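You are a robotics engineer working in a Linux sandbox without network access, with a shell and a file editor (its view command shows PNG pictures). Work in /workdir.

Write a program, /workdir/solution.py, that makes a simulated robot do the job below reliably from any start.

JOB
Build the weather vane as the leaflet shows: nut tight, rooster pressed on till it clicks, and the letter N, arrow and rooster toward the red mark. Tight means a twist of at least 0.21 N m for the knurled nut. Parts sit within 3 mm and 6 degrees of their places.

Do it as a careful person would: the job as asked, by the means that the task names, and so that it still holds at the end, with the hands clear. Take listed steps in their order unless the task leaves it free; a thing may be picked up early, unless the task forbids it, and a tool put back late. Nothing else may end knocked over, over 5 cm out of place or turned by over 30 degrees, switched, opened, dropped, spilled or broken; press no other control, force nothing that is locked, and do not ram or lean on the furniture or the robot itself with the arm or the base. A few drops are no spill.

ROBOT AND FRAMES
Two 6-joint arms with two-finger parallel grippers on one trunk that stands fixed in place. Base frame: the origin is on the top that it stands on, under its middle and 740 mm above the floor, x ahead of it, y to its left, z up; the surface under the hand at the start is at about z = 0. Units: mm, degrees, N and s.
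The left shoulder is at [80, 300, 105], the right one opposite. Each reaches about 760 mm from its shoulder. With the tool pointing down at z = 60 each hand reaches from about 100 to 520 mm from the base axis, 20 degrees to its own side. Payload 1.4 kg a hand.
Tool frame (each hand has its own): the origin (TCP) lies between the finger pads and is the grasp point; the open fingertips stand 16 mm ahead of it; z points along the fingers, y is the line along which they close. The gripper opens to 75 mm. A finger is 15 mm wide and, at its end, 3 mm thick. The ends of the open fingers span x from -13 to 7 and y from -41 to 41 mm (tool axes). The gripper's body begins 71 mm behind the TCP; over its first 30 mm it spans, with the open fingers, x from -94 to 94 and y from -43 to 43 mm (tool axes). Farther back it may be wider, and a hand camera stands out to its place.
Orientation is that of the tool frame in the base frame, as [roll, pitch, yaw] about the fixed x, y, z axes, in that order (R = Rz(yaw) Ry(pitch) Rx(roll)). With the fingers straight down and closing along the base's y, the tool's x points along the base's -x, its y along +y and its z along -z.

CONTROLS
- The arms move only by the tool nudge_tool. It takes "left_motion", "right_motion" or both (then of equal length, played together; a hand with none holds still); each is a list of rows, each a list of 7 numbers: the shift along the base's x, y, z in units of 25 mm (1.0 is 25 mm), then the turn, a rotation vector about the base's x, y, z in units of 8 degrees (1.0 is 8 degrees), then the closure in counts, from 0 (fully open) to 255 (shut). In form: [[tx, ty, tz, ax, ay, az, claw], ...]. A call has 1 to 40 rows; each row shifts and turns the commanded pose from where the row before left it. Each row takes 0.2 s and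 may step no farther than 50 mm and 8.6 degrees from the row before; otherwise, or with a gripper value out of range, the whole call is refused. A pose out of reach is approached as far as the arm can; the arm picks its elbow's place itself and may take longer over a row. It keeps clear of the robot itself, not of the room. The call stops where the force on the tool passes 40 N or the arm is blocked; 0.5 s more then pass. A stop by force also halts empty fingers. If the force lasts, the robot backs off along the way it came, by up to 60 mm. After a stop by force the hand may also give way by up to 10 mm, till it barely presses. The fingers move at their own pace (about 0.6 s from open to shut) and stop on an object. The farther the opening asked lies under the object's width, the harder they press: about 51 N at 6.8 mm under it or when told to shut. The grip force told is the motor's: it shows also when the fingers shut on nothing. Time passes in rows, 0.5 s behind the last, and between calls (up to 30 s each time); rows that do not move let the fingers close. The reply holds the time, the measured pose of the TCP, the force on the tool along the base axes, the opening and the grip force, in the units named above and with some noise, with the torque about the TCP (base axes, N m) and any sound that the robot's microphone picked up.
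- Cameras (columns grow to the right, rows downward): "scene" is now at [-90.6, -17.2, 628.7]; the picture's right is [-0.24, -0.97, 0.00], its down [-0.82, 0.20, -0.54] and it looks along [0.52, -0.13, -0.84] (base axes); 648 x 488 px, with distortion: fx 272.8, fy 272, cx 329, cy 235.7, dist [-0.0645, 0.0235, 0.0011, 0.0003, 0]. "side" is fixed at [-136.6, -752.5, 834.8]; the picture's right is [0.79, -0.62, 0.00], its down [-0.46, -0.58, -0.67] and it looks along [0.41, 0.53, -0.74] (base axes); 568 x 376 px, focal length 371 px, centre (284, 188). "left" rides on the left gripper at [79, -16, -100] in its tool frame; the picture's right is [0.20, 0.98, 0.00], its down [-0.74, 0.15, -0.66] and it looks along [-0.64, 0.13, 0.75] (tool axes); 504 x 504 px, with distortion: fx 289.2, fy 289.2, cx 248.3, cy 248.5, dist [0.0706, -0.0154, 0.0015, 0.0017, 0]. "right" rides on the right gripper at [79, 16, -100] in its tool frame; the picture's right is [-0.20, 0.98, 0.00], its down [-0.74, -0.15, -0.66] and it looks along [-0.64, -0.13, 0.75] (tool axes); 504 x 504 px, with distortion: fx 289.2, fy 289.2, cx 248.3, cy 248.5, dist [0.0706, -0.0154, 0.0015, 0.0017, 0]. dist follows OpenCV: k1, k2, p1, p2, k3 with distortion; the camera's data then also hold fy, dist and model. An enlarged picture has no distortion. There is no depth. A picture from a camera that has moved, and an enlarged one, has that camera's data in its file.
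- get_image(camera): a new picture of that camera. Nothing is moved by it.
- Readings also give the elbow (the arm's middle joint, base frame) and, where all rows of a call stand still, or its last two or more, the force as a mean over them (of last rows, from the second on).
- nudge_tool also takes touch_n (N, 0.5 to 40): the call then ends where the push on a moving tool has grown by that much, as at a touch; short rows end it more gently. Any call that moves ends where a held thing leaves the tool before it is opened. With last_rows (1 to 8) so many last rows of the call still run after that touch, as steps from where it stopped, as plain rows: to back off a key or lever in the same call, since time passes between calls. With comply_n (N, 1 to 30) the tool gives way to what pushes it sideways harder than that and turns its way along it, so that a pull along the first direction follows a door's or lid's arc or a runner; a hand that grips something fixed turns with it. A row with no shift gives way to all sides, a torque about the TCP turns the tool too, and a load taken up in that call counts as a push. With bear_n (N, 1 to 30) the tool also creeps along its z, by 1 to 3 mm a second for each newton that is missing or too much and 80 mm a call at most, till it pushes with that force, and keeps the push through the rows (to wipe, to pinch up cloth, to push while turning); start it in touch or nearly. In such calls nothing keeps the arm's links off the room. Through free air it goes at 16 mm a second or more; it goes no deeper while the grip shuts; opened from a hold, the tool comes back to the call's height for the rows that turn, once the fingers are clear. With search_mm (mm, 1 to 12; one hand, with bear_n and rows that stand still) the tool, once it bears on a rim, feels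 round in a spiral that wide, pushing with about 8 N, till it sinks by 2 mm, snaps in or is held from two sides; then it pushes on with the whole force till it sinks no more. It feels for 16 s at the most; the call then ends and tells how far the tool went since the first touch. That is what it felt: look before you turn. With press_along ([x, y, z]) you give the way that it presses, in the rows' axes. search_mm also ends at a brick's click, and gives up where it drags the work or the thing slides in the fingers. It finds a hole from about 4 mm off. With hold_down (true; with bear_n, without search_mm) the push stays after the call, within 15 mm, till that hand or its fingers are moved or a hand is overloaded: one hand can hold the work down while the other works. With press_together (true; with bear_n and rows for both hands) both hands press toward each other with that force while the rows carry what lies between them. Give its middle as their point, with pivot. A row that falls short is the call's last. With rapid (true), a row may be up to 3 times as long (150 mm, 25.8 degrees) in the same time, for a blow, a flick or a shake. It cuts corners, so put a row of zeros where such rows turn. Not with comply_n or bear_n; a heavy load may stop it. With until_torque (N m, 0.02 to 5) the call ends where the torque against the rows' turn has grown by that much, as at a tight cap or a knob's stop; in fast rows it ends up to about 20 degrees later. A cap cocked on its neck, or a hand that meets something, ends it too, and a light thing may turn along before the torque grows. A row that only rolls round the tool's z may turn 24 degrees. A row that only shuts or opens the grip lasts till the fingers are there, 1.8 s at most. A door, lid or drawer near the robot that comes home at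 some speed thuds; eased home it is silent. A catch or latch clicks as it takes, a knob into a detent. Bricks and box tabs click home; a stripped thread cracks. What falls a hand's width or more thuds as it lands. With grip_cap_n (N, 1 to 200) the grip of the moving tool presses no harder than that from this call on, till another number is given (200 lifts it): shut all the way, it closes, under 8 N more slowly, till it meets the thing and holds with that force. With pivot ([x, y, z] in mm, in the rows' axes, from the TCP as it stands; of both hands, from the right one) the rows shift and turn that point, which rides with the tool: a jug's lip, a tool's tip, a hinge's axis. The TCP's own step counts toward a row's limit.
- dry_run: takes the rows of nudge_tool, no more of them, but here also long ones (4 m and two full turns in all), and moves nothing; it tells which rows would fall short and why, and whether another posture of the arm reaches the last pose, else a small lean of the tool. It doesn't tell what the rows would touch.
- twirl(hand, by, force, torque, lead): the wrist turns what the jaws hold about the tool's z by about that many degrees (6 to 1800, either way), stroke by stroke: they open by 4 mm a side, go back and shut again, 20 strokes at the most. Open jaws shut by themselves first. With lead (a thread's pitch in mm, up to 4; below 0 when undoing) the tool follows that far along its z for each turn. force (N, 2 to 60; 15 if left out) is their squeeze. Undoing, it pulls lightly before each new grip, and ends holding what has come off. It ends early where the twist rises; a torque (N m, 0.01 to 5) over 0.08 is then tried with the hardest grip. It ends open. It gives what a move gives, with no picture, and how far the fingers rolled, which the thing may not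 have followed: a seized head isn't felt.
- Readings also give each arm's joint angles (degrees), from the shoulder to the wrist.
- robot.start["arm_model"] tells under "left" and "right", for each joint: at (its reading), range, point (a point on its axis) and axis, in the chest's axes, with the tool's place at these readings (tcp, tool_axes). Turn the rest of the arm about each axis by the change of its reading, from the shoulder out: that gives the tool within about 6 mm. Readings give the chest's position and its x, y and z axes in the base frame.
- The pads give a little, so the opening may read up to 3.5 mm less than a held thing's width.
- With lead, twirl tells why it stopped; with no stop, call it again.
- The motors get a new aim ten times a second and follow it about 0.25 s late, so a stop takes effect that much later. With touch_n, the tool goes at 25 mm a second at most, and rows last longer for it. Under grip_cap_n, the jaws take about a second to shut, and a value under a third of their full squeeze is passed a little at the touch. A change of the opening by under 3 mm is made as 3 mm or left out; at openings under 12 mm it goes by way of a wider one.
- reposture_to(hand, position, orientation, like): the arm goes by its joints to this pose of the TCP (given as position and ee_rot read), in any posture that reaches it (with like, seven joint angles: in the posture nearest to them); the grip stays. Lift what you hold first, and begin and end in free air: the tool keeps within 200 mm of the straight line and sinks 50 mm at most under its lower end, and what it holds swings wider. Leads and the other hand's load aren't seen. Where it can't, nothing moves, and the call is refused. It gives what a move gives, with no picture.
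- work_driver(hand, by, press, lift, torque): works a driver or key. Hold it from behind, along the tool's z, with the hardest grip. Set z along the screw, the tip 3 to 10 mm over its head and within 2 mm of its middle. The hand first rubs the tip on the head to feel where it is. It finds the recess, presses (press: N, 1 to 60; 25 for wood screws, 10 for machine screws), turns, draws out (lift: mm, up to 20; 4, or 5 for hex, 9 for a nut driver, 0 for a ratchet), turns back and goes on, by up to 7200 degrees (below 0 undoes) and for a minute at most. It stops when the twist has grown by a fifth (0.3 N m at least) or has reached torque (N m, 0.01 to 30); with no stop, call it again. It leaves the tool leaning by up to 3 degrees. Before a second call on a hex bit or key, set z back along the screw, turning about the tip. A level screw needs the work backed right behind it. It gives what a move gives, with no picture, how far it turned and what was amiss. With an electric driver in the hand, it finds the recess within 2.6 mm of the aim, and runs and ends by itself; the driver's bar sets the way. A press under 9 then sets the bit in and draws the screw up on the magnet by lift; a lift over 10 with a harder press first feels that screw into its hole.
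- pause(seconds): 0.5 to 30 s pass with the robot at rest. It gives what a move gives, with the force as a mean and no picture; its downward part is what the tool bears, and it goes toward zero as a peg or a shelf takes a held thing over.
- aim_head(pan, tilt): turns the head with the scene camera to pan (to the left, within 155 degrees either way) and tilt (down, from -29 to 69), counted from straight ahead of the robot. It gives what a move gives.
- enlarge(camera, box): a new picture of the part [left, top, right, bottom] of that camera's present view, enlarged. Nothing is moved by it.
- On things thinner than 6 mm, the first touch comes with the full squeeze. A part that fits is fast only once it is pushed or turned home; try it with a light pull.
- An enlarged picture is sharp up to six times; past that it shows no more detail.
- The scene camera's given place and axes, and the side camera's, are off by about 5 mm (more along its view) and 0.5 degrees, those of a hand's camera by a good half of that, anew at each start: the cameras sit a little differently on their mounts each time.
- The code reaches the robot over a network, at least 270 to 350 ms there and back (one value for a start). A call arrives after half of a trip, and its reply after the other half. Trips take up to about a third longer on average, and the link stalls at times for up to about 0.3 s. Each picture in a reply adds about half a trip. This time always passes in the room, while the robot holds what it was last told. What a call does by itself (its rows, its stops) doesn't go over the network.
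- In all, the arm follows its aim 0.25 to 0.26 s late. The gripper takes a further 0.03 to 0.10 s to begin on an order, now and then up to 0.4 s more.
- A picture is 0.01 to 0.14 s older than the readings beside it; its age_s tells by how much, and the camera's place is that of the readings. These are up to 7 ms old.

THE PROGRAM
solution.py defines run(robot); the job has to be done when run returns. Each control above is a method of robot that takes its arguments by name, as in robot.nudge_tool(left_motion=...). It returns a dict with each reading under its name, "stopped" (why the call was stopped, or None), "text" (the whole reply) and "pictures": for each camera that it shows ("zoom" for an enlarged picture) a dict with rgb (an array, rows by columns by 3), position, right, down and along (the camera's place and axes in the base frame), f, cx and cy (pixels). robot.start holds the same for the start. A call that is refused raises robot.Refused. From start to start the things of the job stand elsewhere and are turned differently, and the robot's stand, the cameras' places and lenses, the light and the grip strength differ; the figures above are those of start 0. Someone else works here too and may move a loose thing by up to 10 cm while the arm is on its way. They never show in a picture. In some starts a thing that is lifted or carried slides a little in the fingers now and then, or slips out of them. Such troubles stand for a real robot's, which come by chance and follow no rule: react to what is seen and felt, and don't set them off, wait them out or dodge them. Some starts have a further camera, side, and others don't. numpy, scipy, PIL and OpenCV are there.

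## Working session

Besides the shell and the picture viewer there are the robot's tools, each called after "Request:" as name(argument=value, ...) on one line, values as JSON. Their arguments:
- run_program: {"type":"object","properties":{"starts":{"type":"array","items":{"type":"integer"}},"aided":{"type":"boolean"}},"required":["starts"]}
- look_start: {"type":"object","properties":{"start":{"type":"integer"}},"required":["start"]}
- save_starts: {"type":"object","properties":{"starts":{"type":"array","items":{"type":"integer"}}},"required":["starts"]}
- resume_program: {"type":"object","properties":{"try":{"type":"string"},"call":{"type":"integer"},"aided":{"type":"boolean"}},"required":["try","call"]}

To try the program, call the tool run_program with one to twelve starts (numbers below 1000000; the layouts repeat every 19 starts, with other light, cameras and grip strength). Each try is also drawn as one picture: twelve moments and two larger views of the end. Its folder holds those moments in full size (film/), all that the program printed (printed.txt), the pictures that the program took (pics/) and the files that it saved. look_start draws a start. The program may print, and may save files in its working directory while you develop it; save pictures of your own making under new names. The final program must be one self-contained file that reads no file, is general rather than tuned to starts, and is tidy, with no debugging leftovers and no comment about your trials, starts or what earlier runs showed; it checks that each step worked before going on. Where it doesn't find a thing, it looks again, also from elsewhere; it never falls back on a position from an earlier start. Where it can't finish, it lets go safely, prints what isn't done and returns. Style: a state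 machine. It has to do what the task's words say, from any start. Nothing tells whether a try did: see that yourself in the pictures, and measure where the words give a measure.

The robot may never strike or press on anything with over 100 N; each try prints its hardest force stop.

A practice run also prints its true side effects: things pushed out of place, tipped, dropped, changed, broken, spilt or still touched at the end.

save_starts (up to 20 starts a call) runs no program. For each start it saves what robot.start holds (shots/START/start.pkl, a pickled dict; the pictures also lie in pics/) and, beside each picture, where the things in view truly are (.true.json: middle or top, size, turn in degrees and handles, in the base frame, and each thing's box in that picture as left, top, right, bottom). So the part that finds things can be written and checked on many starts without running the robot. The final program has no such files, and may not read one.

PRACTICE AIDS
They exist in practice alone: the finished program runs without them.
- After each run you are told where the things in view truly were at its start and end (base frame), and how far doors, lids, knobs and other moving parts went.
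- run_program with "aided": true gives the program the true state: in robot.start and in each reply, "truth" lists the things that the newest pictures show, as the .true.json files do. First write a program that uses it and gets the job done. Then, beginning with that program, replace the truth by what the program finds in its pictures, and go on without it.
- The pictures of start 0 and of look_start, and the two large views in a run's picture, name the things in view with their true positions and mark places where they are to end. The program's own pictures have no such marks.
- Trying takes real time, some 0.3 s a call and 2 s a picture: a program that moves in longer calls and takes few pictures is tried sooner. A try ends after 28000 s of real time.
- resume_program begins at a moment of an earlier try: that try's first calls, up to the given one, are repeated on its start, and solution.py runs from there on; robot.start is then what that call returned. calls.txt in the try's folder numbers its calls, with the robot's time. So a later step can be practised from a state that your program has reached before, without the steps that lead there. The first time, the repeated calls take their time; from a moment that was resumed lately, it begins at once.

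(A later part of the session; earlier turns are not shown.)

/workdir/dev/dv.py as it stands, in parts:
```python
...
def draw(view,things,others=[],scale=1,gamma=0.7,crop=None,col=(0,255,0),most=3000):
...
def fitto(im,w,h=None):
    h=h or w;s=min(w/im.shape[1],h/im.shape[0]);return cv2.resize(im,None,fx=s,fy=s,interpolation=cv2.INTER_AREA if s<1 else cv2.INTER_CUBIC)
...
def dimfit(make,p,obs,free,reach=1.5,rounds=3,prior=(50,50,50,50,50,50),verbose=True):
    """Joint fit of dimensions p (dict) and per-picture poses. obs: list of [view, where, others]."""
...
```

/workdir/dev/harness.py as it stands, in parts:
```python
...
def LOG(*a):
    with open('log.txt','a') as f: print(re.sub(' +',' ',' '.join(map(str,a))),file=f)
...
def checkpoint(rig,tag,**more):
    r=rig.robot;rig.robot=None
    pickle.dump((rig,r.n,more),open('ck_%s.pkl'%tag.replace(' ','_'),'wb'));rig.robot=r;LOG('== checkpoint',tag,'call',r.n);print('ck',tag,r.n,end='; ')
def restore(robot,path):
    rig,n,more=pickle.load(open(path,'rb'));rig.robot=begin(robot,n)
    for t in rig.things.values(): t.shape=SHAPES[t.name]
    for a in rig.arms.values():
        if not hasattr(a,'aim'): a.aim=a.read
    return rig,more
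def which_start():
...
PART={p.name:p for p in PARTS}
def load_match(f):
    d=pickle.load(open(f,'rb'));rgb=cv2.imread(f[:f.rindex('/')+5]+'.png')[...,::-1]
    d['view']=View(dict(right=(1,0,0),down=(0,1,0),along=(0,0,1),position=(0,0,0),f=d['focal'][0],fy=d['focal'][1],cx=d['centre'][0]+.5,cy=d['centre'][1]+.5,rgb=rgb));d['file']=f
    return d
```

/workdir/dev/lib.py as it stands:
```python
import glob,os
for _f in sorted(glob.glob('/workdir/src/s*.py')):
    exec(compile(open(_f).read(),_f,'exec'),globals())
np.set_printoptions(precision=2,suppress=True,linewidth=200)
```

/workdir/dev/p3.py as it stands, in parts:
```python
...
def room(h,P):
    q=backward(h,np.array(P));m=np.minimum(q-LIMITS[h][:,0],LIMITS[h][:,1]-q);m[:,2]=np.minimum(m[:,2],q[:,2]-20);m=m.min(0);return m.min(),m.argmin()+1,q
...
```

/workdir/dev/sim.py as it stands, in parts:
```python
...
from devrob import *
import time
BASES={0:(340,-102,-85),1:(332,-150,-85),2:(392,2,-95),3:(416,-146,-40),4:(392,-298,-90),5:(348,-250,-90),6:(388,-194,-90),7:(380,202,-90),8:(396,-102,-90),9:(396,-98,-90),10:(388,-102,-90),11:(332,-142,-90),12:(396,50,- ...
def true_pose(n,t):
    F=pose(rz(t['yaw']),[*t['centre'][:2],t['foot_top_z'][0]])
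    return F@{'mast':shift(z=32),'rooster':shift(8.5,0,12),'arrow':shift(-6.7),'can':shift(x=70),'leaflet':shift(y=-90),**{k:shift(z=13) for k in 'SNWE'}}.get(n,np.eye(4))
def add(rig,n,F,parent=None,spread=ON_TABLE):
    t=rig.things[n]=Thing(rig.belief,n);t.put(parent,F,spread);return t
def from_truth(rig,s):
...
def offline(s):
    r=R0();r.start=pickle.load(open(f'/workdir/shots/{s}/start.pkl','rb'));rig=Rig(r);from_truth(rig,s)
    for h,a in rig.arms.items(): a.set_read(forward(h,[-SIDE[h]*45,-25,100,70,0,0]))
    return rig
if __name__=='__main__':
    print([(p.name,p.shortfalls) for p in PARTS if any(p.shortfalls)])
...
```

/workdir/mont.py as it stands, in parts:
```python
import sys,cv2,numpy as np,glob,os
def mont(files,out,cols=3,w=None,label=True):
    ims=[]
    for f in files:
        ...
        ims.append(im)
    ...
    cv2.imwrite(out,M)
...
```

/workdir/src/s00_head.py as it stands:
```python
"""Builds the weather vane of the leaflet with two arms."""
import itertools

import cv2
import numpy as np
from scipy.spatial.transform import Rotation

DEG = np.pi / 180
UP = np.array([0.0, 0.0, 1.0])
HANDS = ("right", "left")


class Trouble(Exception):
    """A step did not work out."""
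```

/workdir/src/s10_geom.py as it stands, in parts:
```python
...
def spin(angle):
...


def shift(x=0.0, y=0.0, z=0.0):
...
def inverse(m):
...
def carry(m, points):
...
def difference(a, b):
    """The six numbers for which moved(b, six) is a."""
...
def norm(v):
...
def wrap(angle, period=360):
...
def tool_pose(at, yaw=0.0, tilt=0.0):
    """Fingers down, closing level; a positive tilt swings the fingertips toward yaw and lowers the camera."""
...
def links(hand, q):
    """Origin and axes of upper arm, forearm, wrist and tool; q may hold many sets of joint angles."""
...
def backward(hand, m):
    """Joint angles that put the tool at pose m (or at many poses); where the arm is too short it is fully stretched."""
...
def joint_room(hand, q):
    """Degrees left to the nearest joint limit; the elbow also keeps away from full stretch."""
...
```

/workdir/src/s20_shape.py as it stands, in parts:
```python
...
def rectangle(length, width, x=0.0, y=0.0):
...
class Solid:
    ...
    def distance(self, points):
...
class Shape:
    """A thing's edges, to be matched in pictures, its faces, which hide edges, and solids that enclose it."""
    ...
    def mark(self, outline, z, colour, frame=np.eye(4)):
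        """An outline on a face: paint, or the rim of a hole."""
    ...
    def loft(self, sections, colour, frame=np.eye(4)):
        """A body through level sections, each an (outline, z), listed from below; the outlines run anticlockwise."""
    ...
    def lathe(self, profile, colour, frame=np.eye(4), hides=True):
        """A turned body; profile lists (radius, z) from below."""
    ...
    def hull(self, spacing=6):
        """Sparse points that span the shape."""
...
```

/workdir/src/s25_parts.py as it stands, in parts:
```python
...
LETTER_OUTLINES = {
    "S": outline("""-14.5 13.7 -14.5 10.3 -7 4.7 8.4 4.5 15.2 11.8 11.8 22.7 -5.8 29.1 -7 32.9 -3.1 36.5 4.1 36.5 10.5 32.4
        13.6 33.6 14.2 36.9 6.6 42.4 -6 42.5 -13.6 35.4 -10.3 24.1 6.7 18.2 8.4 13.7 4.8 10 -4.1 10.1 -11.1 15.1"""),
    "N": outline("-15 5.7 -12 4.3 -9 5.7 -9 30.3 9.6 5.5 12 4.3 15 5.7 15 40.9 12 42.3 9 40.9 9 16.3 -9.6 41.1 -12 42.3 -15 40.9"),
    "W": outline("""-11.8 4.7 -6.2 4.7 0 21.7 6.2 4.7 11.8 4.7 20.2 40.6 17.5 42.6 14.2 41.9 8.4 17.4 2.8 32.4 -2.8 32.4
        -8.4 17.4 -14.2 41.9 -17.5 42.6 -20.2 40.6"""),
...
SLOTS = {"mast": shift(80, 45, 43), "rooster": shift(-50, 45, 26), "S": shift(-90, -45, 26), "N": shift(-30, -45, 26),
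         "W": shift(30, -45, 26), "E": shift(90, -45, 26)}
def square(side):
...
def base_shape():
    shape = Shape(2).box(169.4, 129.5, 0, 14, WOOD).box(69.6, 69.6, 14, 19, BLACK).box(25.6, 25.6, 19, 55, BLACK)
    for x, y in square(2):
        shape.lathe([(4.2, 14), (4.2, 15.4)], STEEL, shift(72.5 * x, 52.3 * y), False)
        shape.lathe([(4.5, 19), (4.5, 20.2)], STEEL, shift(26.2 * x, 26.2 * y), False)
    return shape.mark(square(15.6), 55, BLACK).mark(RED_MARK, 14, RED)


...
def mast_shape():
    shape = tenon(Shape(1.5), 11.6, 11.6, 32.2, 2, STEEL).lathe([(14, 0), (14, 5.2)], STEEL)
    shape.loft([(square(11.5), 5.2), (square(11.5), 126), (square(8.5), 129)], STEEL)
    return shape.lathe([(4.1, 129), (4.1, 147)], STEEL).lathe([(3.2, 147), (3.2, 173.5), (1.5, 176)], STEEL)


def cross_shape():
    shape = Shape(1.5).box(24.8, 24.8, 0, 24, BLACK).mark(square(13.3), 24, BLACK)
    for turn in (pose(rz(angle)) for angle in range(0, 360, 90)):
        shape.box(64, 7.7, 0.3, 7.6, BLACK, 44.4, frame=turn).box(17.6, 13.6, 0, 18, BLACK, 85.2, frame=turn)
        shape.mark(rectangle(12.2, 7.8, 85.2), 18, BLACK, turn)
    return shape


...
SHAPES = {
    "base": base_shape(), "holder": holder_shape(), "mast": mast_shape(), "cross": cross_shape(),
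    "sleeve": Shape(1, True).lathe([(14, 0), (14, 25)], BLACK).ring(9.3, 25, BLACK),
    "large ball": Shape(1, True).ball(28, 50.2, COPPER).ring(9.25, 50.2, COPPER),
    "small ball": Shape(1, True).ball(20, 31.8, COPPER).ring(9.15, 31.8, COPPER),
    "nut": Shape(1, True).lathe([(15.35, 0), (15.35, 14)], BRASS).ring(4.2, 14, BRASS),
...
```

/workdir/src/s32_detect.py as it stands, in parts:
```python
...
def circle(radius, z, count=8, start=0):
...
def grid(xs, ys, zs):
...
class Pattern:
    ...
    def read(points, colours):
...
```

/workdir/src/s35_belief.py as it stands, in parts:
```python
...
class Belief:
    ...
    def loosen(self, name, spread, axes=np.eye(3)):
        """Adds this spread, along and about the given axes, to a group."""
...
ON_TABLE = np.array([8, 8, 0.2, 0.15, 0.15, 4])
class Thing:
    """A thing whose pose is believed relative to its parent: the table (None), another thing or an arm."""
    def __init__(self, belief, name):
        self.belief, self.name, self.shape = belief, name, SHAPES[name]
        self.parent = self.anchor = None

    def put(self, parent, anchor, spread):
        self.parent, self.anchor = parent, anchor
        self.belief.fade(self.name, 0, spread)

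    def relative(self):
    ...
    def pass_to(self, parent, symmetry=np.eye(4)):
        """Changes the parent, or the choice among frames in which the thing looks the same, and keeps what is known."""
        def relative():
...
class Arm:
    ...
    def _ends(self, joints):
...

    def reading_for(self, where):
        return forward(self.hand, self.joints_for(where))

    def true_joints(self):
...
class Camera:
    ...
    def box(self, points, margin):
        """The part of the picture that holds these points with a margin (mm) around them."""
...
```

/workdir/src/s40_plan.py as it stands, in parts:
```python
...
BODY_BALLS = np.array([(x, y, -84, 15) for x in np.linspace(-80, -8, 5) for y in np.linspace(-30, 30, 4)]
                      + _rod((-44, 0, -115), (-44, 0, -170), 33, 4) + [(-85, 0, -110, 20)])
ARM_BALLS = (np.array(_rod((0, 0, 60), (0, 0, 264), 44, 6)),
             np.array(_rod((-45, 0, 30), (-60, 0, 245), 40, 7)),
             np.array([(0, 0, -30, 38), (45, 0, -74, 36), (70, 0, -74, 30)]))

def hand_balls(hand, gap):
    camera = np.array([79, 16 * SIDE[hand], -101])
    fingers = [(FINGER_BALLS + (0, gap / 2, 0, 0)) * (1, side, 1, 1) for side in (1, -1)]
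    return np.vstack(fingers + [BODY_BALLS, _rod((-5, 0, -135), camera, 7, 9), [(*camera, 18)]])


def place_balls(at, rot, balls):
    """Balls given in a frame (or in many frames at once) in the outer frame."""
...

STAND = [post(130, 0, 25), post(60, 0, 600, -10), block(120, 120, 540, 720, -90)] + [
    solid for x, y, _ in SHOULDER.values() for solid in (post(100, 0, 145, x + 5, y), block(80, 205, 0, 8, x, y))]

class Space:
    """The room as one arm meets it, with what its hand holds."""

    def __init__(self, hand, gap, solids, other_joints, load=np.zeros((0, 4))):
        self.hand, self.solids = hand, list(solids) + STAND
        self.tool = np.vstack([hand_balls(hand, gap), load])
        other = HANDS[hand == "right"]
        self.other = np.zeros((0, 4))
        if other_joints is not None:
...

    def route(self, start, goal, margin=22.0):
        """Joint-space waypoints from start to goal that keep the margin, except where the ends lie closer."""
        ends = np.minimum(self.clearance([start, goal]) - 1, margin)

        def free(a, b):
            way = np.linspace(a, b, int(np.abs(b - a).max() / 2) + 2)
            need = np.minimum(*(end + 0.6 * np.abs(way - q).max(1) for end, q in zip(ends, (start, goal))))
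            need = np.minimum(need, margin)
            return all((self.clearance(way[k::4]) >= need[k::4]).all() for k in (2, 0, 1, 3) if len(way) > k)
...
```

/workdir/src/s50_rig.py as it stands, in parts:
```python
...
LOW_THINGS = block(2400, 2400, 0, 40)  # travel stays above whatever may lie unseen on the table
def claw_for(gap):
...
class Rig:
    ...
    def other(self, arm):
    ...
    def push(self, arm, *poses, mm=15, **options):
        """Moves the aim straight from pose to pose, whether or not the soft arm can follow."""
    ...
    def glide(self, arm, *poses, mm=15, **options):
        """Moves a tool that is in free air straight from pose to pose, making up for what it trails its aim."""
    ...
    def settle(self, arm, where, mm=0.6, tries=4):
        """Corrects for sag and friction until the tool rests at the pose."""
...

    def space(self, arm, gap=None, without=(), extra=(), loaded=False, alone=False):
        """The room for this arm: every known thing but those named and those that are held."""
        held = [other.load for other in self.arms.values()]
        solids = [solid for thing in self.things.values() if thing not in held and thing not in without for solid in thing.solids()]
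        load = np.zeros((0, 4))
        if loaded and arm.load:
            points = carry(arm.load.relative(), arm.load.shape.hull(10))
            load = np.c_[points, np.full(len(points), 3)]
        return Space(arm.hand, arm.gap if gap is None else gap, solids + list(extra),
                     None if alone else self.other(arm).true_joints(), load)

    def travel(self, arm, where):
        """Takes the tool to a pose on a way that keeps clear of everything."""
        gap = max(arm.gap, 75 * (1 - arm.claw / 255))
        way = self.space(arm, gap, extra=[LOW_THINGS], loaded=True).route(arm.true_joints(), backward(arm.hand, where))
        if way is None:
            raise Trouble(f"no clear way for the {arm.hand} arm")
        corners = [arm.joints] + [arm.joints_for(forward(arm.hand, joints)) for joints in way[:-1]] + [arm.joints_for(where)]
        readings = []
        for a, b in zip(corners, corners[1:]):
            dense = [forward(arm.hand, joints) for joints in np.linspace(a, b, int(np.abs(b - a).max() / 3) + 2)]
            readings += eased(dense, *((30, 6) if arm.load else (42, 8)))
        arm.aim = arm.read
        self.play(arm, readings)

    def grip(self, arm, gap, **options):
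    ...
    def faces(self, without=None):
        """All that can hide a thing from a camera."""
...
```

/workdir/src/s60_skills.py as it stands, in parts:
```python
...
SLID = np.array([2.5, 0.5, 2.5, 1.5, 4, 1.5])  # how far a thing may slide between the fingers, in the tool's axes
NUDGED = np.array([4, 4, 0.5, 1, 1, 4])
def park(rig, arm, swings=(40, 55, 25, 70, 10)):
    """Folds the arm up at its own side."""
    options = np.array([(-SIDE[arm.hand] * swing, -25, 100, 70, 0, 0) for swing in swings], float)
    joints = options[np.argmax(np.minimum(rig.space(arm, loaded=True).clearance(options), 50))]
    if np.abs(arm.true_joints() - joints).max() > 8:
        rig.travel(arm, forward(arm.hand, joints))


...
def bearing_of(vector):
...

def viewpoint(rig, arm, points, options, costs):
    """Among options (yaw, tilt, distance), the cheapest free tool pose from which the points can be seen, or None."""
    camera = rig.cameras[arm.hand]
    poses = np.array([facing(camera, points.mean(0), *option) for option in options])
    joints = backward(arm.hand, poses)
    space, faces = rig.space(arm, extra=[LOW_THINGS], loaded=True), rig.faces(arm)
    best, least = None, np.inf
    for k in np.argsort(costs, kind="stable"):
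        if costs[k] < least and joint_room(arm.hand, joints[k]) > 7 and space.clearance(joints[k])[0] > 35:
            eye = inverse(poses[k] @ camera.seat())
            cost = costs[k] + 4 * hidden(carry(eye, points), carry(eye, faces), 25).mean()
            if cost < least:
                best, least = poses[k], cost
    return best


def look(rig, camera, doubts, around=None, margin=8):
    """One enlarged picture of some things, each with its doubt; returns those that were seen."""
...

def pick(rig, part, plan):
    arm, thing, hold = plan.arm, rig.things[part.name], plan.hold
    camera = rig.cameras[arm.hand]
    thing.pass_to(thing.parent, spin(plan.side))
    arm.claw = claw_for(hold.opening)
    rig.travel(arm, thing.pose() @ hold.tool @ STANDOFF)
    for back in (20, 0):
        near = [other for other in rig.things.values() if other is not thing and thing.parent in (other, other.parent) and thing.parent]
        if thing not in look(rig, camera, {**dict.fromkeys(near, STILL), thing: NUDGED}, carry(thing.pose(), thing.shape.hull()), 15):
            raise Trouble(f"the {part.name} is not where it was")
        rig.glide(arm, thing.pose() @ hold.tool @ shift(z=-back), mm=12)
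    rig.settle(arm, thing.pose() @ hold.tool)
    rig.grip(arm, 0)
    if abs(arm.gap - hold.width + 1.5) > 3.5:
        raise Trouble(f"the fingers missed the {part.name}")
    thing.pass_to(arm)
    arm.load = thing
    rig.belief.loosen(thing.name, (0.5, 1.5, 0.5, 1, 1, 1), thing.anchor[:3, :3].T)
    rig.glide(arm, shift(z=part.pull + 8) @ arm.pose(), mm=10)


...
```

```bash
cd /workdir && python3 - <<'E'
s=open('src/s00_head.py').read()
s=s.replace("import itertools\n","import functools\nimport itertools\n")
open('src/s00_head.py','w').write(s)

s=open('src/s25_parts.py').read()
s=s.replace("box(25.6, 25.6, 19, 55, BLACK)","box(25.6, 25.6, 19, 55.5, BLACK)").replace("square(15.6), 55,","square(15.6), 55.5,")
open('src/s25_parts.py','w').write(s)

s=open('src/s35_belief.py').read()
s=s.replace('''    def put(self, parent, anchor, spread):
        self.parent, self.anchor = parent, anchor
''','''    def put(self, parent, anchor, spread, entry=0):
        """The thing is at the anchor, give or take the spread, and comes free when it is lifted by entry."""
        self.parent, self.anchor, self.entry = parent, anchor, entry
''').replace("self.parent = self.anchor = None\n","self.parent = self.anchor = self.entry = None\n")
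s=s.replace('''    def reading_for(self, where):''','''    def room(self, poses):
        """Degrees left to the nearest joint limit, for many poses of the tool."""
        foot, flange = self._ends(self.joints)
        return joint_room(self.hand, backward(self.hand, inverse(foot) @ poses @ inverse(flange)) - self.belief[self.hand, "joints"])

    def reading_for(self, where):''')
open('src/s35_belief.py','w').write(s)

s=open('src/s40_plan.py').read()
s=s.replace("def hand_balls(hand, gap):","@functools.lru_cache\ndef hand_balls(hand, gap):")
old=s[s.index("class Space:"):s.index("    def route(")]
new='''COARSE_HAND = np.array([(-44, 0, -85, 72), (-44, 0, -150, 40), (-15, 0, -25, 58), (70, 0, -104, 32), (25, 0, -120, 22)])


class Space:
    """The room as one arm meets it, with what its hand holds; the other arm may take any of the given postures."""

    def __init__(self, hand, gap, solids, postures=(), load=np.zeros((0, 4))):
        self.hand, self.gap, self.load, self.solids = hand, gap, load, list(solids) + STAND
        self.other = np.vstack([np.zeros((0, 4))] + [
            place_balls(*link, balls) for joints in postures
            for link, balls in zip(links(HANDS[hand == "right"], joints), (*ARM_BALLS, COARSE_HAND))])

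    def clearance(self, joints, gap=None, tips=1):
        """The least distance to anything, for each set of joint angles; that of the fingertips counts tips times."""
        hand = np.vstack([hand_balls(self.hand, self.gap if gap is None else gap), self.load])
        upper, fore, wrist, tool = (place_balls(*link, balls) for link, balls in
                                    zip(links(self.hand, np.atleast_2d(joints)), (*ARM_BALLS, hand)))
        balls = np.concatenate([upper[:, 2:], fore, wrist, tool], 1)
        centres, radii = balls[..., :3], balls[..., 3]
        least = centres[..., 2] - radii
        low, high = centres.min((0, 1)), centres.max((0, 1))
        for solid in self.solids:
            middle = solid.frame[:3, 3]
            if norm(middle - np.clip(middle, low, high)) < norm(solid.half) + 100:
                least = np.minimum(least, solid.distance(centres) - radii)
        least[:, -len(hand):] *= np.where(hand[:, 2] > -15, tips, 1)
        least = least.min(1)
        for mine, theirs, spare in ((balls, self.other[None], 10), (tool, upper, 0)):
            if theirs.shape[1]:
                least = np.minimum(least, gaps(mine, theirs).min((1, 2)) - spare)
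        return least

'''
s=s.replace(old,new)
s=s.replace('''STAND = [post''','''def gaps(these, those):
    """The distances between two sets of balls."""
    a, b = these[..., :3], those[..., :3]
    squares = dot(a, a)[..., None] + dot(b, b)[..., None, :] - 2 * a @ np.swapaxes(b, -1, -2)
    return np.sqrt(np.maximum(squares, 0)) - these[..., 3:] - those[..., None, :, 3]


def as_balls(points, radius):
    return np.c_[points, np.full(len(points), radius)]


STAND = [post''')
open('src/s40_plan.py','w').write(s)

s=open('src/s50_rig.py').read()
old=s[s.index("    def space("):s.index("    def travel(")]
new='''    def solids(self, *without):
        return [solid for thing in self.things.values() if thing not in without for solid in thing.solids()]

    def space(self, arm, postures=()):
        """The room for this arm's travel, with what it holds; the other arm is going to take the postures."""
        load = as_balls(carry(arm.load.relative(), arm.load.shape.hull(10)), 3) if arm.load else np.zeros((0, 4))
        return Space(arm.hand, max(arm.gap, 75 * (1 - arm.claw / 255)), self.solids(arm.load) + [LOW_THINGS],
                     [self.other(arm).true_joints(), *postures], load)

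'''
s=s.replace(old,new)
s=s.replace('''        gap = max(arm.gap, 75 * (1 - arm.claw / 255))
        way = self.space(arm, gap, extra=[LOW_THINGS], loaded=True).route(''','''        way = self.space(arm).route(''')
open('src/s50_rig.py','w').write(s)
E
cat > src/s55_grips.py <<'E'
# ---------------------------------------------------------------- the leaflet's steps and how each part can be held

ANY_TURN = range(0, 360, 15)
QUARTERS = (0, 90, 180, 270)
MAST_TIP = 176
STANDOFF = shift(z=-50)


class Hold:
    """A grip on a part: the tool's pose in the part's frame, the part's width there, and how unwelcome the grip is."""

    def __init__(self, name, centre, yaw, tilt, ahead, width, spare, cost):
        self.name, self.tool = name, tool_pose(centre, yaw, tilt) @ shift(z=-ahead)
        self.tilt, self.width, self.opening, self.cost = tilt, width, min(width + spare, 75), cost

    @functools.cached_property
    def fits(self):
        """Whether the open hand keeps clear of the part itself."""
        points = carry(inverse(self.tool), SHAPES[self.name].hull(4))
        balls = hand_balls("right", self.opening)
        return gaps(balls, as_balls(points, 0)).min(1) .min() > 1.5

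    @functools.lru_cache(None)
    def shortfall(self, height):
        """How far above its seat, at this height on the mast, the hand has to stop before its palm meets the tip."""
        balls = place_balls(self.tool[:3, 3] + height * UP, self.tool[:3, :3], BODY_BALLS)
        rises = np.arange(0, 200, 2)
        apart = SHAPES["mast"].solids[-1].distance(balls[:, :3] + rises[:, None, None] * UP) - balls[:, 3]
        return rises[np.argmax(apart.min(1) > 4)]


def holds(name, centres, yaws, tilts, aheads, width, spare=24, best=35, cost=0.0):
    """A family of holds; the first centre, the first depth and the best tilt are the most welcome."""
    return [Hold(name, centre, yaw, tilt, ahead, width, spare, cost + 0.1 * k + 0.15 * n + abs(tilt - best) / 80)
            for k, centre in enumerate(centres) for yaw in yaws for tilt in tilts for n, ahead in enumerate(aheads)]


def heights(*zs, x=0.0):
    return [(x, 0, z) for z in zs]


class Part:
    """A step of the leaflet: the part goes to its seat on the host, which it first meets at the entry height above it."""

    def __init__(self, name, host, seat, entry, same, *families):
        self.name, self.host, self.seat, self.entry, self.same = name, host, seat, entry, same
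        self.holds = [hold for family in families for hold in holds(name, *family)]


def on_mast(name, height, same, *families):
    return Part(name, "mast", shift(z=height), MAST_TIP - height, same, *families)


def on_cross(name, bearing, turn, edges, same=(0,)):
    """A letter is held by its faces or by its edges, which lie at these two places along it."""
    return Part(name, "cross", spin(bearing) @ shift(85.2, 0, 18) @ spin(turn - bearing), 13, same,
                (heights(22, 16), (0, 180), range(-20, 72, 4), (4, 9), 6, 24, 30),
                (heights(17, x=np.mean(edges)), (90, 270), range(-20, 72, 4), (6, 10), np.ptp(edges), 15, 33, 0.3))


TILTS = range(-30, 64, 4)
PARTS = [
    Part("mast", "base", shift(z=55.5), 32, QUARTERS, (heights(60, 45, 75, 90, 105), [0], range(24, 92, 6), [0], 12, 28, 55)),
    on_mast("sleeve", 5, ANY_TURN, (heights(16), [0], TILTS, [5], 28)),
    on_mast("large ball", 30, ANY_TURN, (heights(25), [0], TILTS, [3], 56)),
    on_mast("cross", 80, QUARTERS, (heights(18), [0], TILTS, [11], 24.8)),
    on_cross("S", 180, 0, (-14.9, 15)), on_cross("N", 0, 0, (-15, 15)),
    on_cross("W", 90, 90, (-20.2, 20.2), (0, 180)), on_cross("E", 270, 90, (-13.2, 14.8)),
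    on_mast("small ball", 104, ANY_TURN, (heights(16), [0], TILTS, [5], 40)),
    on_mast("nut", 136, ANY_TURN, (heights(9), [0], TILTS, [12], 30.7, 24, 30)),
    on_mast("arrow", 150, (0,), (heights(39), (90, 270), TILTS, [9], 21.8, 24, 40),
            (heights(22), (0, 180), TILTS, [6], 21.7, 24, 30, 0.3)),
    Part("rooster", "arrow", shift(z=46), 12, (0,), (heights(40, 33, 47), (0, 180), range(22, 80, 4), (4, 9), 6, 24, 50))]


# ---------------------------------------------------------------- choosing arm, hold and way

class Berth:
    """Where a part can be stood: a seat on a host (None is the table), met at the entry height, with its turns' costs."""

    def __init__(self, host, seat, entry, turns, final=False):
        self.host, self.seat, self.entry, self.turns, self.final = host, seat, entry, turns, final

    def pose(self):
        return self.host.pose() @ self.seat if self.host else self.seat

    def shortfall(self, hold):
        return hold.shortfall(self.seat[2, 3]) if self.host and self.host.name == "mast" else 0


class End:
    """One end of a carry for one arm: for each hold, the ways (lists of tool poses) by which that end can be served."""

    def __init__(self, arm, space, holds, turns, ways, costs, spare=None):
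        self.space, self.holds, self.turns, self.spare, self.known = space, holds, list(turns), spare, {}
        self.joints, room = backward(arm.hand, ways), arm.room(ways).min(-1)
        twisted = np.square(self.joints[..., 4:] / 100).sum(-1).max(-1)
        self.costs = np.where(room > 3.5, costs + 2 * np.maximum(1 - room / 18, 0) ** 2 + 0.5 * twisted, np.inf)
        self.bounds = self.costs.min(1)

    def best(self, k):
        """The least cost for a hold, now with clearance, and the turn that has it."""
        if k not in self.known:
            hold, best = self.holds[k], (np.inf, None)
            for n in np.argsort(self.costs[k]):
                if self.costs[k, n] < best[0] - 0.05 and hold.fits:
                    gap = hold.opening if self.spare is None else min(hold.width + self.spare, 75)
                    clear = self.space.clearance(self.joints[k, n], gap, 4).min()
                    if clear > 3 and (cost := self.costs[k, n] + 2 * max(1 - clear / 20, 0) ** 2) < best[0]:
                        best = cost, self.turns[n]
            self.known[k] = best
        return self.known[k]


def pick_end(arm, space, part, where, entry):
    grips = np.array([where @ spin(side) for side in part.same]) @ np.array([hold.tool for hold in part.holds])[:, None]
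    ways = np.stack([grips @ STANDOFF, grips @ shift(z=-22), grips, shift(z=entry + 10) @ grips], 2)
    return End(arm, space, part.holds, part.same, ways, 0)


def place_end(arm, space, part, berth):
    goals = np.array([berth.pose() @ spin(turn) for turn in berth.turns]) @ np.array([hold.tool for hold in part.holds])[:, None]
    shortfalls = np.array([[berth.shortfall(hold)] for hold in part.holds])
    low, high = goals.copy(), shift(z=berth.entry + 10) @ goals
    low[..., 2, 3] += shortfalls
    ways = np.stack([high, (low + high) / 2, low, low @ shift(z=-35)], 2)
    return End(arm, space, part.holds, berth.turns, ways, shortfalls / 25 + list(berth.turns.values()), 12)


class Leg:
    """One carry: which arm takes the part, with which hold, from which side, to which berth and at which turn there."""

    def __init__(self, cost=np.inf, arm=None, hold=None, side=0, berth=None, turn=0):
        self.cost, self.arm, self.hold, self.side, self.berth, self.turn = cost, arm, hold, side, berth, turn


def best_leg(picks, places, berth, limit=np.inf):
    """The cheapest carry between two ends, each given for both arms; its cost is infinite if none is under the limit."""
    best = Leg()
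    options = [(pick.bounds[k] + places[arm].bounds[k] + hold.cost, arm.hand, k, arm, hold)
               for arm, pick in picks.items() for k, hold in enumerate(pick.holds)]
    for bound, _, k, arm, hold in sorted(options):
        if bound >= min(best.cost, limit):
            break
        first, side = picks[arm].best(k)
        if first + places[arm].bounds[k] + hold.cost < min(best.cost, limit):
            second, turn = places[arm].best(k)
            if first + second + hold.cost < min(best.cost, limit):
                best = Leg(first + second + hold.cost, arm, hold, side, berth, turn)
    return best


def resting_places(rig, part):
    """Berths at which a part can be set down, to be taken up in another way."""
    if part.name in LETTER_OUTLINES:
        return [Berth(rig.things["holder"], SLOTS["mast"] @ spin(turn), 13, {0: 0}) for turn in ANY_TURN]
    if part.name in SLOTS:
        return [Berth(rig.things["holder"], SLOTS[part.name], part.entry, {turn: 0}) for turn in (0, 180)]
    thing, found = rig.things[part.name], []
    solids, points = rig.solids(thing) + STAND, thing.shape.hull(15)
    turns = [0] if thing.shape.round else range(0, 360 // len(part.same), 30)
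    for spot, turn in itertools.product(grid(range(220, 520, 50), range(-500, 501, 50), 0), turns):
        seat = pose(rz(turn), spot)
        if (clear := min(solid.distance(carry(seat, points)).min() for solid in solids)) > 25:
            found.append((min(clear, 70), Berth(None, seat, 0, dict.fromkeys(part.same, 0))))
    found.sort(key=lambda entry: norm(entry[1].seat[:3, 3] - rig.things["base"].pose()[:3, 3]) / 8 - entry[0])
    return [berth for _, berth in found[:80]]


def plan_leg(rig, part, goal, detour=2.0):
    """The next carry for a part: straight to the goal, or to a resting place where that is easier by the detour."""
    thing = rig.things[part.name]
    spaces = {arm: Space(arm.hand, 75, rig.solids(thing)) for arm in rig.arms.values()}

    def picks(where, entry):
        return {arm: pick_end(arm, space, part, where, entry) for arm, space in spaces.items()}

    def places(berth):
        return {arm: place_end(arm, space, part, berth) for arm, space in spaces.items()}

    source, target = picks(thing.pose(), thing.entry), places(goal)
    best = best_leg(source, target, goal)
    least = best.cost - detour
    floor = min(end.bounds.min() for end in target.values())
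    for berth in resting_places(rig, part) if least > floor + 0.5 else ():
        first = best_leg(source, places(berth), berth, least - floor)
        if first.arm and (second := best_leg(picks(berth.pose(), berth.entry), target, goal, least - first.cost)).arm:
            best, least = first, first.cost + second.cost - 0.1
    return best


E
python3 - <<'E'
s=open('/workdir/dev/sim.py').read()
s=s[:s.index("if __name__")]
s=s.replace("def add(rig,n,F,parent=None,spread=ON_TABLE):\n    t=rig.things[n]=Thing(rig.belief,n);t.put(parent,F,spread);return t","def add(rig,n,F,parent=None,spread=ON_TABLE):\n    t=rig.things[n]=Thing(rig.belief,n);t.put(parent,F,spread,0 if parent is None else PART[n].entry);return t")
s=s.replace("import time\n","import time\nPART={p.name:p for p in PARTS}\n")
s+='''def goal_berth(rig,p):
    turns={t:(t!=0)*0.7+abs(wrap(t))/90 for t in ANY_TURN} if p.name in('arrow','rooster') else dict.fromkeys(p.same,0)
    return Berth(rig.things[p.host],p.seat,p.entry,turns,True)
if __name__=='__main__':
    import sys
    for s in map(int,sys.argv[1:]) if sys.argv[1:] else range(19):
        rig=offline(s);o=[];t0=time.time()
        for p in PARTS:
            th=rig.things[p.name];t=p.name[:3]+':'
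            for n in range(3):
                pl=plan_leg(rig,p,goal_berth(rig,p))
                if not pl.arm: t+='NONE';break
                t+='%s%d/%.1f%s'%(pl.arm.hand[0].upper()+('e' if p.host=='cross' and pl.hold.width>9 else ''),pl.hold.tilt,pl.cost-pl.berth.shortfall(pl.hold)/25,'@%d'%pl.turn if p.name in('arrow','rooster') and pl.turn else '')
                th.put(pl.berth.host,pl.berth.seat@spin(pl.turn),ON_TABLE,pl.berth.entry)
                if pl.berth.final: break
                t+='>'
            o.append(t);th.put(rig.things[p.host],p.seat,ON_TABLE)
        print(s,' '.join(o),'%.1fs'%(time.time()-t0),flush=True)
'''
open('/workdir/dev/sim.py','w').write(s)
E
cd dev && timeout 550 python3 sim.py
```

```text
0 mas:R54/0.2 sle:R46/1.6 lar:L46/1.4 cro:R42/0.4 S:L24/1.9 N:R28/0.1>Re36/0.7 W:R32/0.1 E:Re36/1.6 sma:L46/0.6 nut:R30/0.7 arr:L54/2.0@90 roo:R46/1.3@315 13.9s
1 mas:L54/0.3 sle:R46/1.6 lar:R46/1.4 cro:R38/0.4 S:L32/0.5 N:Re56/1.5 W:R32/0.1 E:L32/0.2>R32/0.5 sma:R34/0.4 nut:R2/0.5>R30/0.7 arr:R38/1.4 roo:L62/1.3 16.6s
2 mas:L54/0.2 sle:L46/1.6 lar:R38/3.2 cro:R46/0.7 S:Le32/1.0 N:Le44/1.5 W:R44/0.4 E:L32/1.0 sma:R38/0.3 nut:R34/1.0 arr:L46/1.5 roo:L46/2.7@240 17.1s
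3 mas:R54/0.1 sle:R46/2.0 lar:R50/1.6 cro:R38/0.4 S:L48/0.6 N:Re36/1.5 W:R32/0.5 E:R24/1.4 sma:R34/0.2 nut:R34/0.7 arr:R38/2.2@270 roo:R46/2.3@255 12.1s
4 mas:R54/0.0 sle:R46/1.6 lar:R46/1.6 cro:R34/0.4 S:Re32/1.0 N:Re52/1.4 W:R24/0.9 E:R24/0.9 sma:R34/0.3 nut:R30/0.6 arr:R38/0.2 roo:R46/2.1@285 11.1s
5 mas:R54/0.2 sle:R46/2.1 lar:R46/1.4 cro:R38/0.5 S:L48/0.8 N:Re32/1.7 W:R32/0.1 E:L28/0.2>R32/0.4 sma:R34/0.2 nut:R30/0.9 arr:NONE roo:R46/1.7@285 10.1s
6 mas:R54/0.2 sle:R46/1.6 lar:R46/1.4 cro:R38/0.3 S:Re32/1.1 N:Re48/1.5 W:R32/0.2 E:L28/0.1>R28/0.4 sma:R46/0.9 nut:R30/0.7 arr:R54/0.5 roo:R46/1.6@300 6.7s
7 mas:R72/0.3 sle:L46/1.9 lar:L46/1.9 cro:L38/0.4 S:Le32/1.3 N:Le32/1.8 W:L32/0.2 E:Le24/0.8>L28/0.4 sma:L34/0.2 nut:L30/0.6 arr:L42/0.1 roo:L46/2.0@270 10.8s
8 mas:R54/0.3 sle:R46/1.6 lar:R46/2.0 cro:R38/0.6 S:L36/1.4 N:Re56/1.5 W:R32/0.2 E:Re40/1.0 sma:R-6/0.8>R34/0.2 nut:R34/0.8 arr:R42/1.8@330 roo:R50/1.5@330 9.7s
9 mas:R54/0.3 sle:R46/1.6 lar:R46/1.4 cro:R38/0.6 S:L40/0.7 N:Re56/1.5 W:R32/0.2 E:Re40/0.9 sma:R34/0.2 nut:R34/0.7 arr:R42/2.3@240 roo:R46/1.6@315 10.7s
10 mas:R54/0.3 sle:R46/1.6 lar:R46/1.4 cro:R42/0.5 S:L40/0.9 N:Re56/1.5 W:R32/0.2 E:Re36/0.9 sma:R34/0.2 nut:R34/0.9 arr:R38/2.8@225 roo:R46/1.6@315 11.2s
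11 mas:R54/0.2 sle:R46/1.6 lar:L50/1.6 cro:R42/0.4 S:R36/1.4 N:R28/0.1>Re32/0.6 W:R32/0.1 E:Re32/2.4 sma:R34/0.2 nut:R30/1.4 arr:R46/0.2 roo:R46/1.3@315 5.8s
12 mas:L54/0.3 sle:L46/1.6 lar:L46/1.4 cro:L46/0.5 S:Le20/1.7 N:L32/2.8 W:L36/0.7 E:L32/0.5 sma:R42/0.5 nut:R42/1.3 arr:L46/0.5 roo:L38/4.7@45 9.9s
13 mas:R54/0.3 sle:R46/1.6 lar:R46/1.4 cro:R34/1.5 S:Le36/1.1 N:Re56/1.5 W:R32/0.2 E:Re36/0.8 sma:R34/0.4 nut:R34/0.7 arr:L42/0.8>R38/1.7@330 roo:L54/2.5@30 6.6s
14 mas:L54/0.2 sle:L46/1.6 lar:R46/1.4 cro:R46/0.5 S:Le32/1.0 N:L20/0.5>R52/0.8 W:R44/0.5 E:L32/1.4 sma:L38/0.2 nut:R34/0.9 arr:L54/0.5 roo:L46/3.0@240 7.2s
15 mas:L54/0.3 sle:L46/1.8 lar:L46/1.4 cro:R46/0.8 S:Le24/1.7 N:Le44/2.5 W:L44/0.9 E:L36/0.7 sma:R38/0.2 nut:L38/1.0 arr:L46/1.1@345 roo:NONE 9.6s
16 mas:L54/0.2 sle:R46/1.6 lar:L46/1.4 cro:R46/0.8 S:Le32/1.0 N:L4/0.8>Re36/0.4 W:R44/0.4 E:L36/0.9 sma:R38/0.2 nut:R34/0.9 arr:L46/2.1@105 roo:L46/3.8@240 7.0s
17 mas:R54/0.2 sle:L46/1.6 lar:R46/1.4 cro:R42/0.4 S:L4/0.8>L40/0.3 N:R32/0.4>Re32/0.5 W:R32/0.1 E:Re36/1.4 sma:R34/0.2 nut:R34/0.7 arr:L54/1.9@330 roo:R46/1.3@315 9.0s
18 mas:R54/0.1 sle:R46/1.7 lar:R46/1.6 cro:R38/0.4 S:R32/1.9 N:R28/0.1>Re32/0.7 W:R32/0.1 E:L28/0.4>R28/0.4 sma:R34/0.2 nut:R30/0.8 arr:R54/0.7 roo:R46/1.4@300 7.9s
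```

```bash
cd /workdir && R=runs/010_start9 && python3 mont.py v/a.png 3 504 $R/m/0075.png $R/m/0076.png $R/m/0154.png $R/ov/0075.jpg $R/ov/0076.jpg $R/ov/0153.jpg
```

```text
(no output)
```

View /workdir/v/a.png

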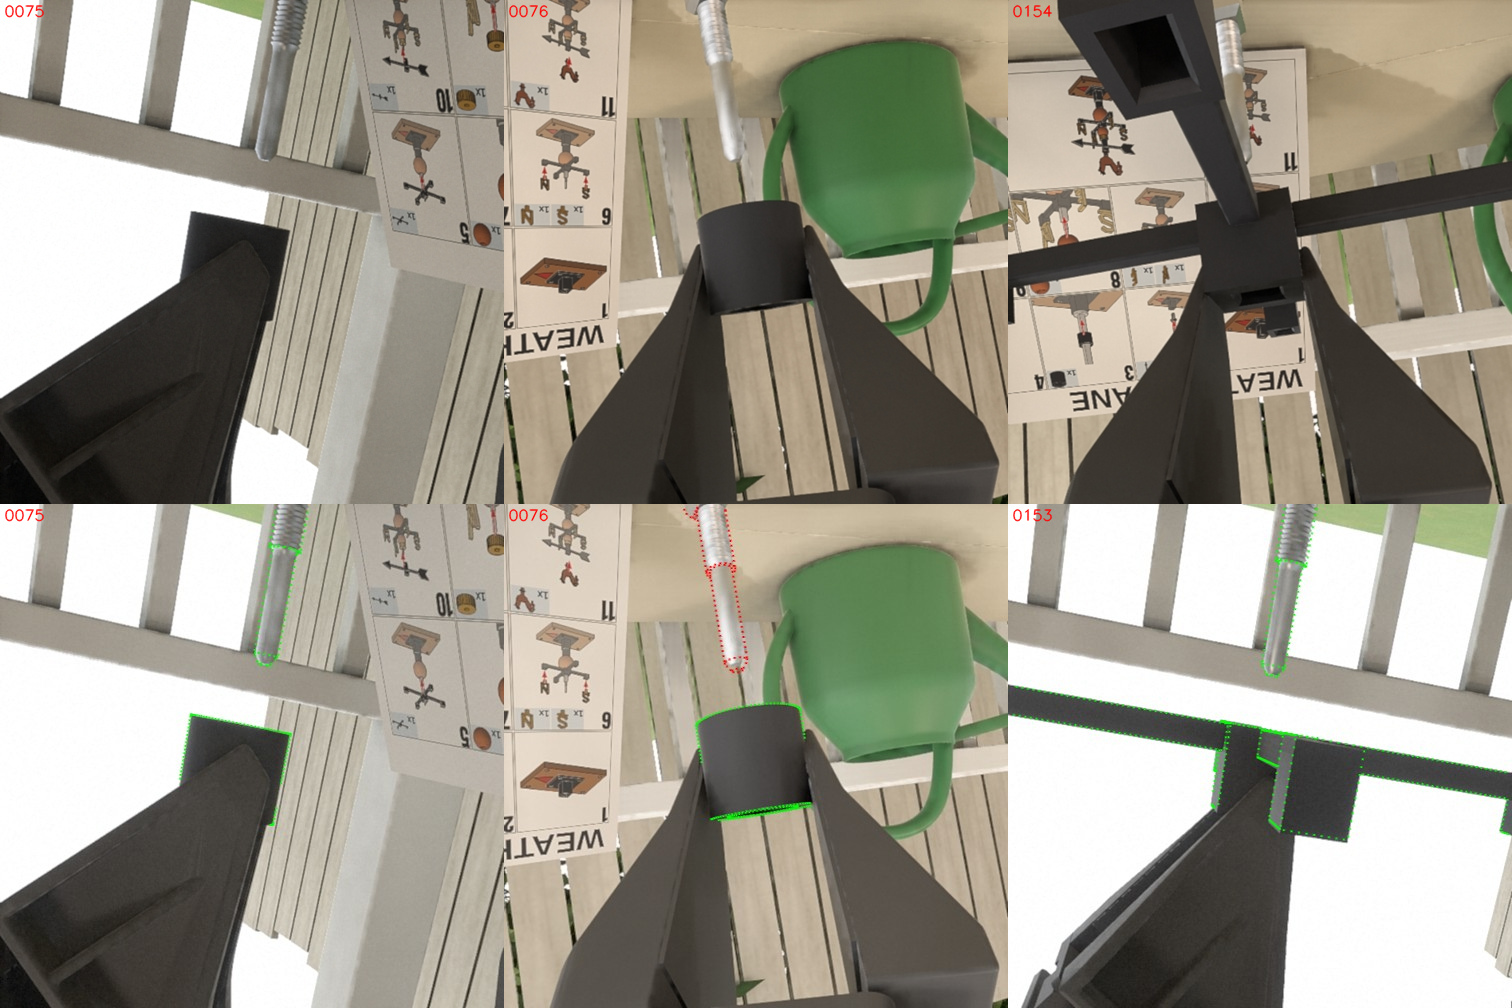

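```bash
cd /workdir/dev && cat > refit.py <<'E'
from harness import *
from dv import dimfit,draw,fitto,mont
def dumps(name,runs,least=0.3,most=24,pick=None):
    fs=[f for r in runs for f in sorted(glob.glob(f'../runs/{r}*/m/*_{name}.pkl'))]
    if pick: fs=[f for f in fs if int(os.path.basename(f)[:4]) in pick]
    obs=[]
    for f in fs[::max(1,len(fs)//most)]:
        d=load_match(f)
        if d['found']<least: continue
        F=Shape();F.faces=d['faces'].astype(float);obs.append([d['view'],d['pose'],[(F,np.eye(4))],(3,3,3,1,1,1)])
    return obs
def show(make,p,obs,idx,k=2,w=500,cols=3):
    mont([fitto(draw(obs[i][0],[(make(**p),obs[i][1])],obs[i][2],k,crop=40),w) for i in idx],'../v/a.png',cols)
E
cat > f5.py <<'E'
from refit import *
def mast(H=126.,H2=129.,S2=8.5,r=4.,T=147.,p=3.,P=173.5,q=1.5,Q=176.):
    sh=Shape(1).lathe([(14,0),(14,5.2)],STEEL).loft([(square(11.5),5.2),(square(11.5),H),(square(S2),H2)],STEEL)
    return sh.lathe([(r,H2),(r,T)],STEEL).lathe([(p,T),(p,P),(q,Q)],STEEL)
obs=dumps('mast',['010'],pick=range(59,200),most=40);print(len(obs))
p=dict(H=126.,H2=129.,S2=8.5,r=4.,T=147.,p=3.,P=173.5,q=1.5,Q=176.)
p=dimfit(mast,p,obs,['H','H2','S2','r','T','p','P','q'],rounds=4)
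show(mast,p,obs,[1,2,3,9,-1,-2])
def cross(S=24.8,H=24.,rim=15.,w=7.7,a0=0.3,a1=7.6,c=85.2,el=17.6,ew=13.6,e1=18.,hl=14.5,hw=10.5):
    s=Shape(1.5).box(S,S,0,H,BLACK).mark(square(rim),H,BLACK)
    for k in range(4):
        F=spin(90*k);s.box(c-el/2-S/2,w,a0,a1,BLACK,(c-el/2+S/2)/2,frame=F).box(el,ew,0,e1,BLACK,c,frame=F).mark(rectangle(hl,hw,c),e1,BLACK,F)
    return s
obs=dumps('cross',['010']);print(len(obs))
q=dict(S=24.8,H=24.,rim=15.,w=7.7,a0=0.3,a1=7.6,c=85.2,el=17.6,ew=13.6,e1=18.,hl=14.5,hw=10.5)
dimfit(cross,q,obs,[k for k in q if k!='c'],rounds=4)
E
python3 f5.py
```

```text
28
{'H': (126.25, 0.29), 'H2': (128.37, 0.17), 'S2': (8.14, 0.12), 'r': (3.75, 0.02), 'T': (146.46, 0.1), 'p': (3.07, 0.02), 'P': (173.67, 0.1), 'q': (1.47, 0.07)} support [0.3  0.7  0.79 0.97]
10
{'S': (24.62, 0.09), 'H': (23.94, 0.08), 'rim': (13.0, 0.21), 'w': (7.56, 0.06), 'a0': (0.24, 0.05), 'a1': (7.71, 0.05), 'el': (17.56, 0.1), 'ew': (13.46, 0.06), 'e1': (17.9, 0.06), 'hl': (17.74, 0.18), 'hw': (12.85, 0.28)} support [0.8  0.81 0.82 0.9 ]
```

```bash
cd /workdir && python3 - <<'E'
s=open('src/s25_parts.py').read()
s=s.replace("(square(8.5), 129)], STEEL)","(square(8.2), 128.3)], STEEL)").replace("shape.lathe([(4.1, 129), (4.1, 147)], STEEL).lathe([(3.2, 147), (3.2, 173.5), (1.5, 176)], STEEL)","shape.lathe([(3.75, 128.3), (3.75, 146.6)], STEEL).lathe([(3.05, 146.6), (3.05, 173.7), (1.45, 176)], STEEL)")
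s=s.replace("shape.mark(rectangle(12.2, 7.8, 85.2), 18, BLACK, turn)","shape.mark(rectangle(14.8, 10.8, 85.2), 18, BLACK, turn)")
open('src/s25_parts.py','w').write(s)
s=open('src/s55_grips.py').read()
s=s.replace(".min(1) .min() > 1.5",".min() > 1.5")
open('src/s55_grips.py','w').write(s)
s=open('src/s60_skills.py').read()
s=s.replace("rig.space(arm, loaded=True)","rig.space(arm)")
s=s.replace("def viewpoint(rig, arm, points, options, costs):","def viewpoint(rig, arm, points, options, costs, postures=()):").replace("rig.space(arm, extra=[LOW_THINGS], loaded=True), rig.faces(arm)","rig.space(arm, postures), rig.faces(arm)")
s=s[:s.index("def pick(rig")]+'''def pick(rig, thing, leg):
    arm, hold = leg.arm, leg.hold
    camera = rig.cameras[arm.hand]
    thing.pass_to(thing.parent, spin(leg.side))
    arm.claw = claw_for(hold.opening)
    rig.travel(arm, thing.pose() @ hold.tool @ STANDOFF)
    near = [other for other in rig.things.values() if other is not thing and thing.parent and thing.parent in (other, other.parent)]
    for back in (22, 0):
        if thing not in look(rig, camera, {**dict.fromkeys(near, STILL), thing: NUDGED}, carry(thing.pose(), thing.shape.hull()), 15):
            raise Trouble(f"the {thing.name} is not where it was")
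        rig.glide(arm, thing.pose() @ hold.tool @ shift(z=-back), mm=12)
    rig.settle(arm, thing.pose() @ hold.tool, 1.2)
    rig.grip(arm, 0)
    if abs(arm.gap - hold.width + 1.5) > 3.5:
        raise Trouble(f"the fingers missed the {thing.name}")
    thing.pass_to(arm)
    arm.load = thing
    rig.belief.loosen(thing.name, (0.5, 1.5, 0.5, 1, 1, 1), thing.anchor[:3, :3].T)
    rig.glide(arm, shift(z=thing.entry + 18) @ arm.pose(), mm=10)


def goal_of(leg, rise):
    """The tool's pose when the held part is this far above its seat."""
    return leg.berth.pose() @ spin(leg.turn) @ shift(z=rise) @ inverse(leg.arm.load.relative())


def bearers(thing):
    """The thing and all that it rests on, from below."""
    return bearers(thing.parent) + [thing] if thing else []


def watch(rig, arm, points, poses):
    """Sends the other hand to where its camera sees the points across this hand's line of sight, clear of these poses."""
    watcher = rig.other(arm)
    along = bearing_of(points.mean(0) - rig.cameras[arm.hand].pose()[:3, 3])
    options = grid(range(-180, 180, 15), (20, 32, 44, 55, 65), (170, 220, 280, 350, 430))
    costs = 2.5 * np.cos((options[:, 0] - along) * DEG) ** 2 + np.abs(options[:, 1] - 48) / 40 + options[:, 2] / 200
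    watcher.claw = 0
    where = viewpoint(rig, watcher, points, options, costs, backward(arm.hand, np.array(poses)))
    if where is None:
        return rig.cameras["scene"]
    rig.travel(watcher, where)
    return rig.cameras[watcher.hand]


def line_up(rig, leg):
    arm, thing, berth = leg.arm, leg.arm.load, leg.berth
    rig.travel(arm, goal_of(leg, berth.entry + 14))
    mouth = carry(berth.pose(), circle(12, berth.entry if berth.host.name == "mast" else 0) + np.arange(-2, 6)[:, None] * UP * 3)
    low = goal_of(leg, berth.shortfall(leg.hold))
    cameras = watch(rig, arm, mouth, [low, low @ STANDOFF]), rig.cameras[arm.hand]
    doubts = {**dict.fromkeys(bearers(berth.host)[-2:], STILL), thing: SLID}
    for _ in range(4):
        for camera in cameras:
            look(rig, camera, doubts, np.vstack([mouth - 30 * UP, mouth + 45 * UP]), 25)
        off = difference(goal_of(leg, berth.entry + 5), arm.pose())
        if norm(off[:2]) < 0.9 and abs(off[2]) < 2.5 and norm(off[3:]) < 1.2:
            break
        rig.settle(arm, goal_of(leg, berth.entry + 5))
    return cameras


def let_go(rig, leg):
    arm, thing = leg.arm, leg.arm.load
    rig.grip(arm, leg.hold.width + 12)
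    thing.put(leg.berth.host, leg.berth.seat @ spin(leg.turn), (0.5, 0.5, 0.7, 1.2, 1.2, 2.5), leg.berth.entry)
    arm.load = None
    rig.glide(arm, arm.pose() @ shift(z=-40))
'''
open('src/s60_skills.py','w').write(s)
s=open('dev/harness.py').read()
s=s.replace("    for t in rig.things.values(): t.shape=SHAPES[t.name]\n","    for t in rig.things.values():\n        t.shape=SHAPES[t.name]\n        if not hasattr(t,'entry'): t.entry=PART[t.name].entry if t.parent else 0\n")
s+='''
def simple(rig,name,until=None):
    part=PART[name];th=rig.things[name]
    while True:
        leg=plan_leg(rig,part,goal_berth(rig,part));arm=leg.arm;b=leg.berth;LOG('PLAN',name,arm.hand,leg.hold.tilt,leg.hold.width,leg.side,leg.turn,leg.cost,b.final)
        park(rig,rig.other(arm));pick(rig,th,leg)
        cams=line_up(rig,leg)
        checkpoint(rig,'lined '+name,leg=leg)
        if until: return leg,cams
        short=b.shortfall(leg.hold)
        for rise in [r for r in (b.entry-7,b.entry-40) if r>short+4]+[short-1.5]:
            rig.push(arm,goal_of(leg,rise),mm=6)
            off=difference(arm.pose(),goal_of(leg,rise));LOG('rise',rise,off)
            if off[2]>7: rig.push(arm,arm.pose());break
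        let_go(rig,leg)
        for c in cams: look(rig,c,{**dict.fromkeys(bearers(th.parent)[-2:],STILL),th:NUDGED},carry(th.pose(),th.shape.hull()),30)
        LOG('SEAT',name,difference(th.relative(),b.seat@spin(leg.turn)))
        checkpoint(rig,name)
        if b.final: break
'''
open('dev/harness.py','w').write(s)
E
cat > solution.py <<'E'
import sys;sys.path.insert(0,'/workdir/dev')
from harness import *
def run(robot):
    rig,_=restore(robot,'/workdir/runs/010_start9/ck_cross.pkl')
    for n in ('S','N','W','E','small ball'): simple(rig,n)
    simple(rig,'nut',True)
E
cat > last.sh <<'E'
#!/bin/bash
# usage: last.sh [run dir]  -- key lines of the newest run's log
R=${1:-$(ls -d /workdir/runs/* | tail -1)}
grep -E 'PLAN|rise|SEAT|thud|click|sound|crack|stopped|short' $R/log.txt | cut -c1-250
grep '^ @' $R/log.txt | grep -vE 'n0 ' | sed 's/large ball/Lball/;s/small ball/Sball/' | awk '{if($1!=p){printf "| %s ",$1;p=$1}; printf "%s %s ", $2,$4} END {print ""}' | fold -w 230
E
chmod +x last.sh
```

```text
(no output)
```

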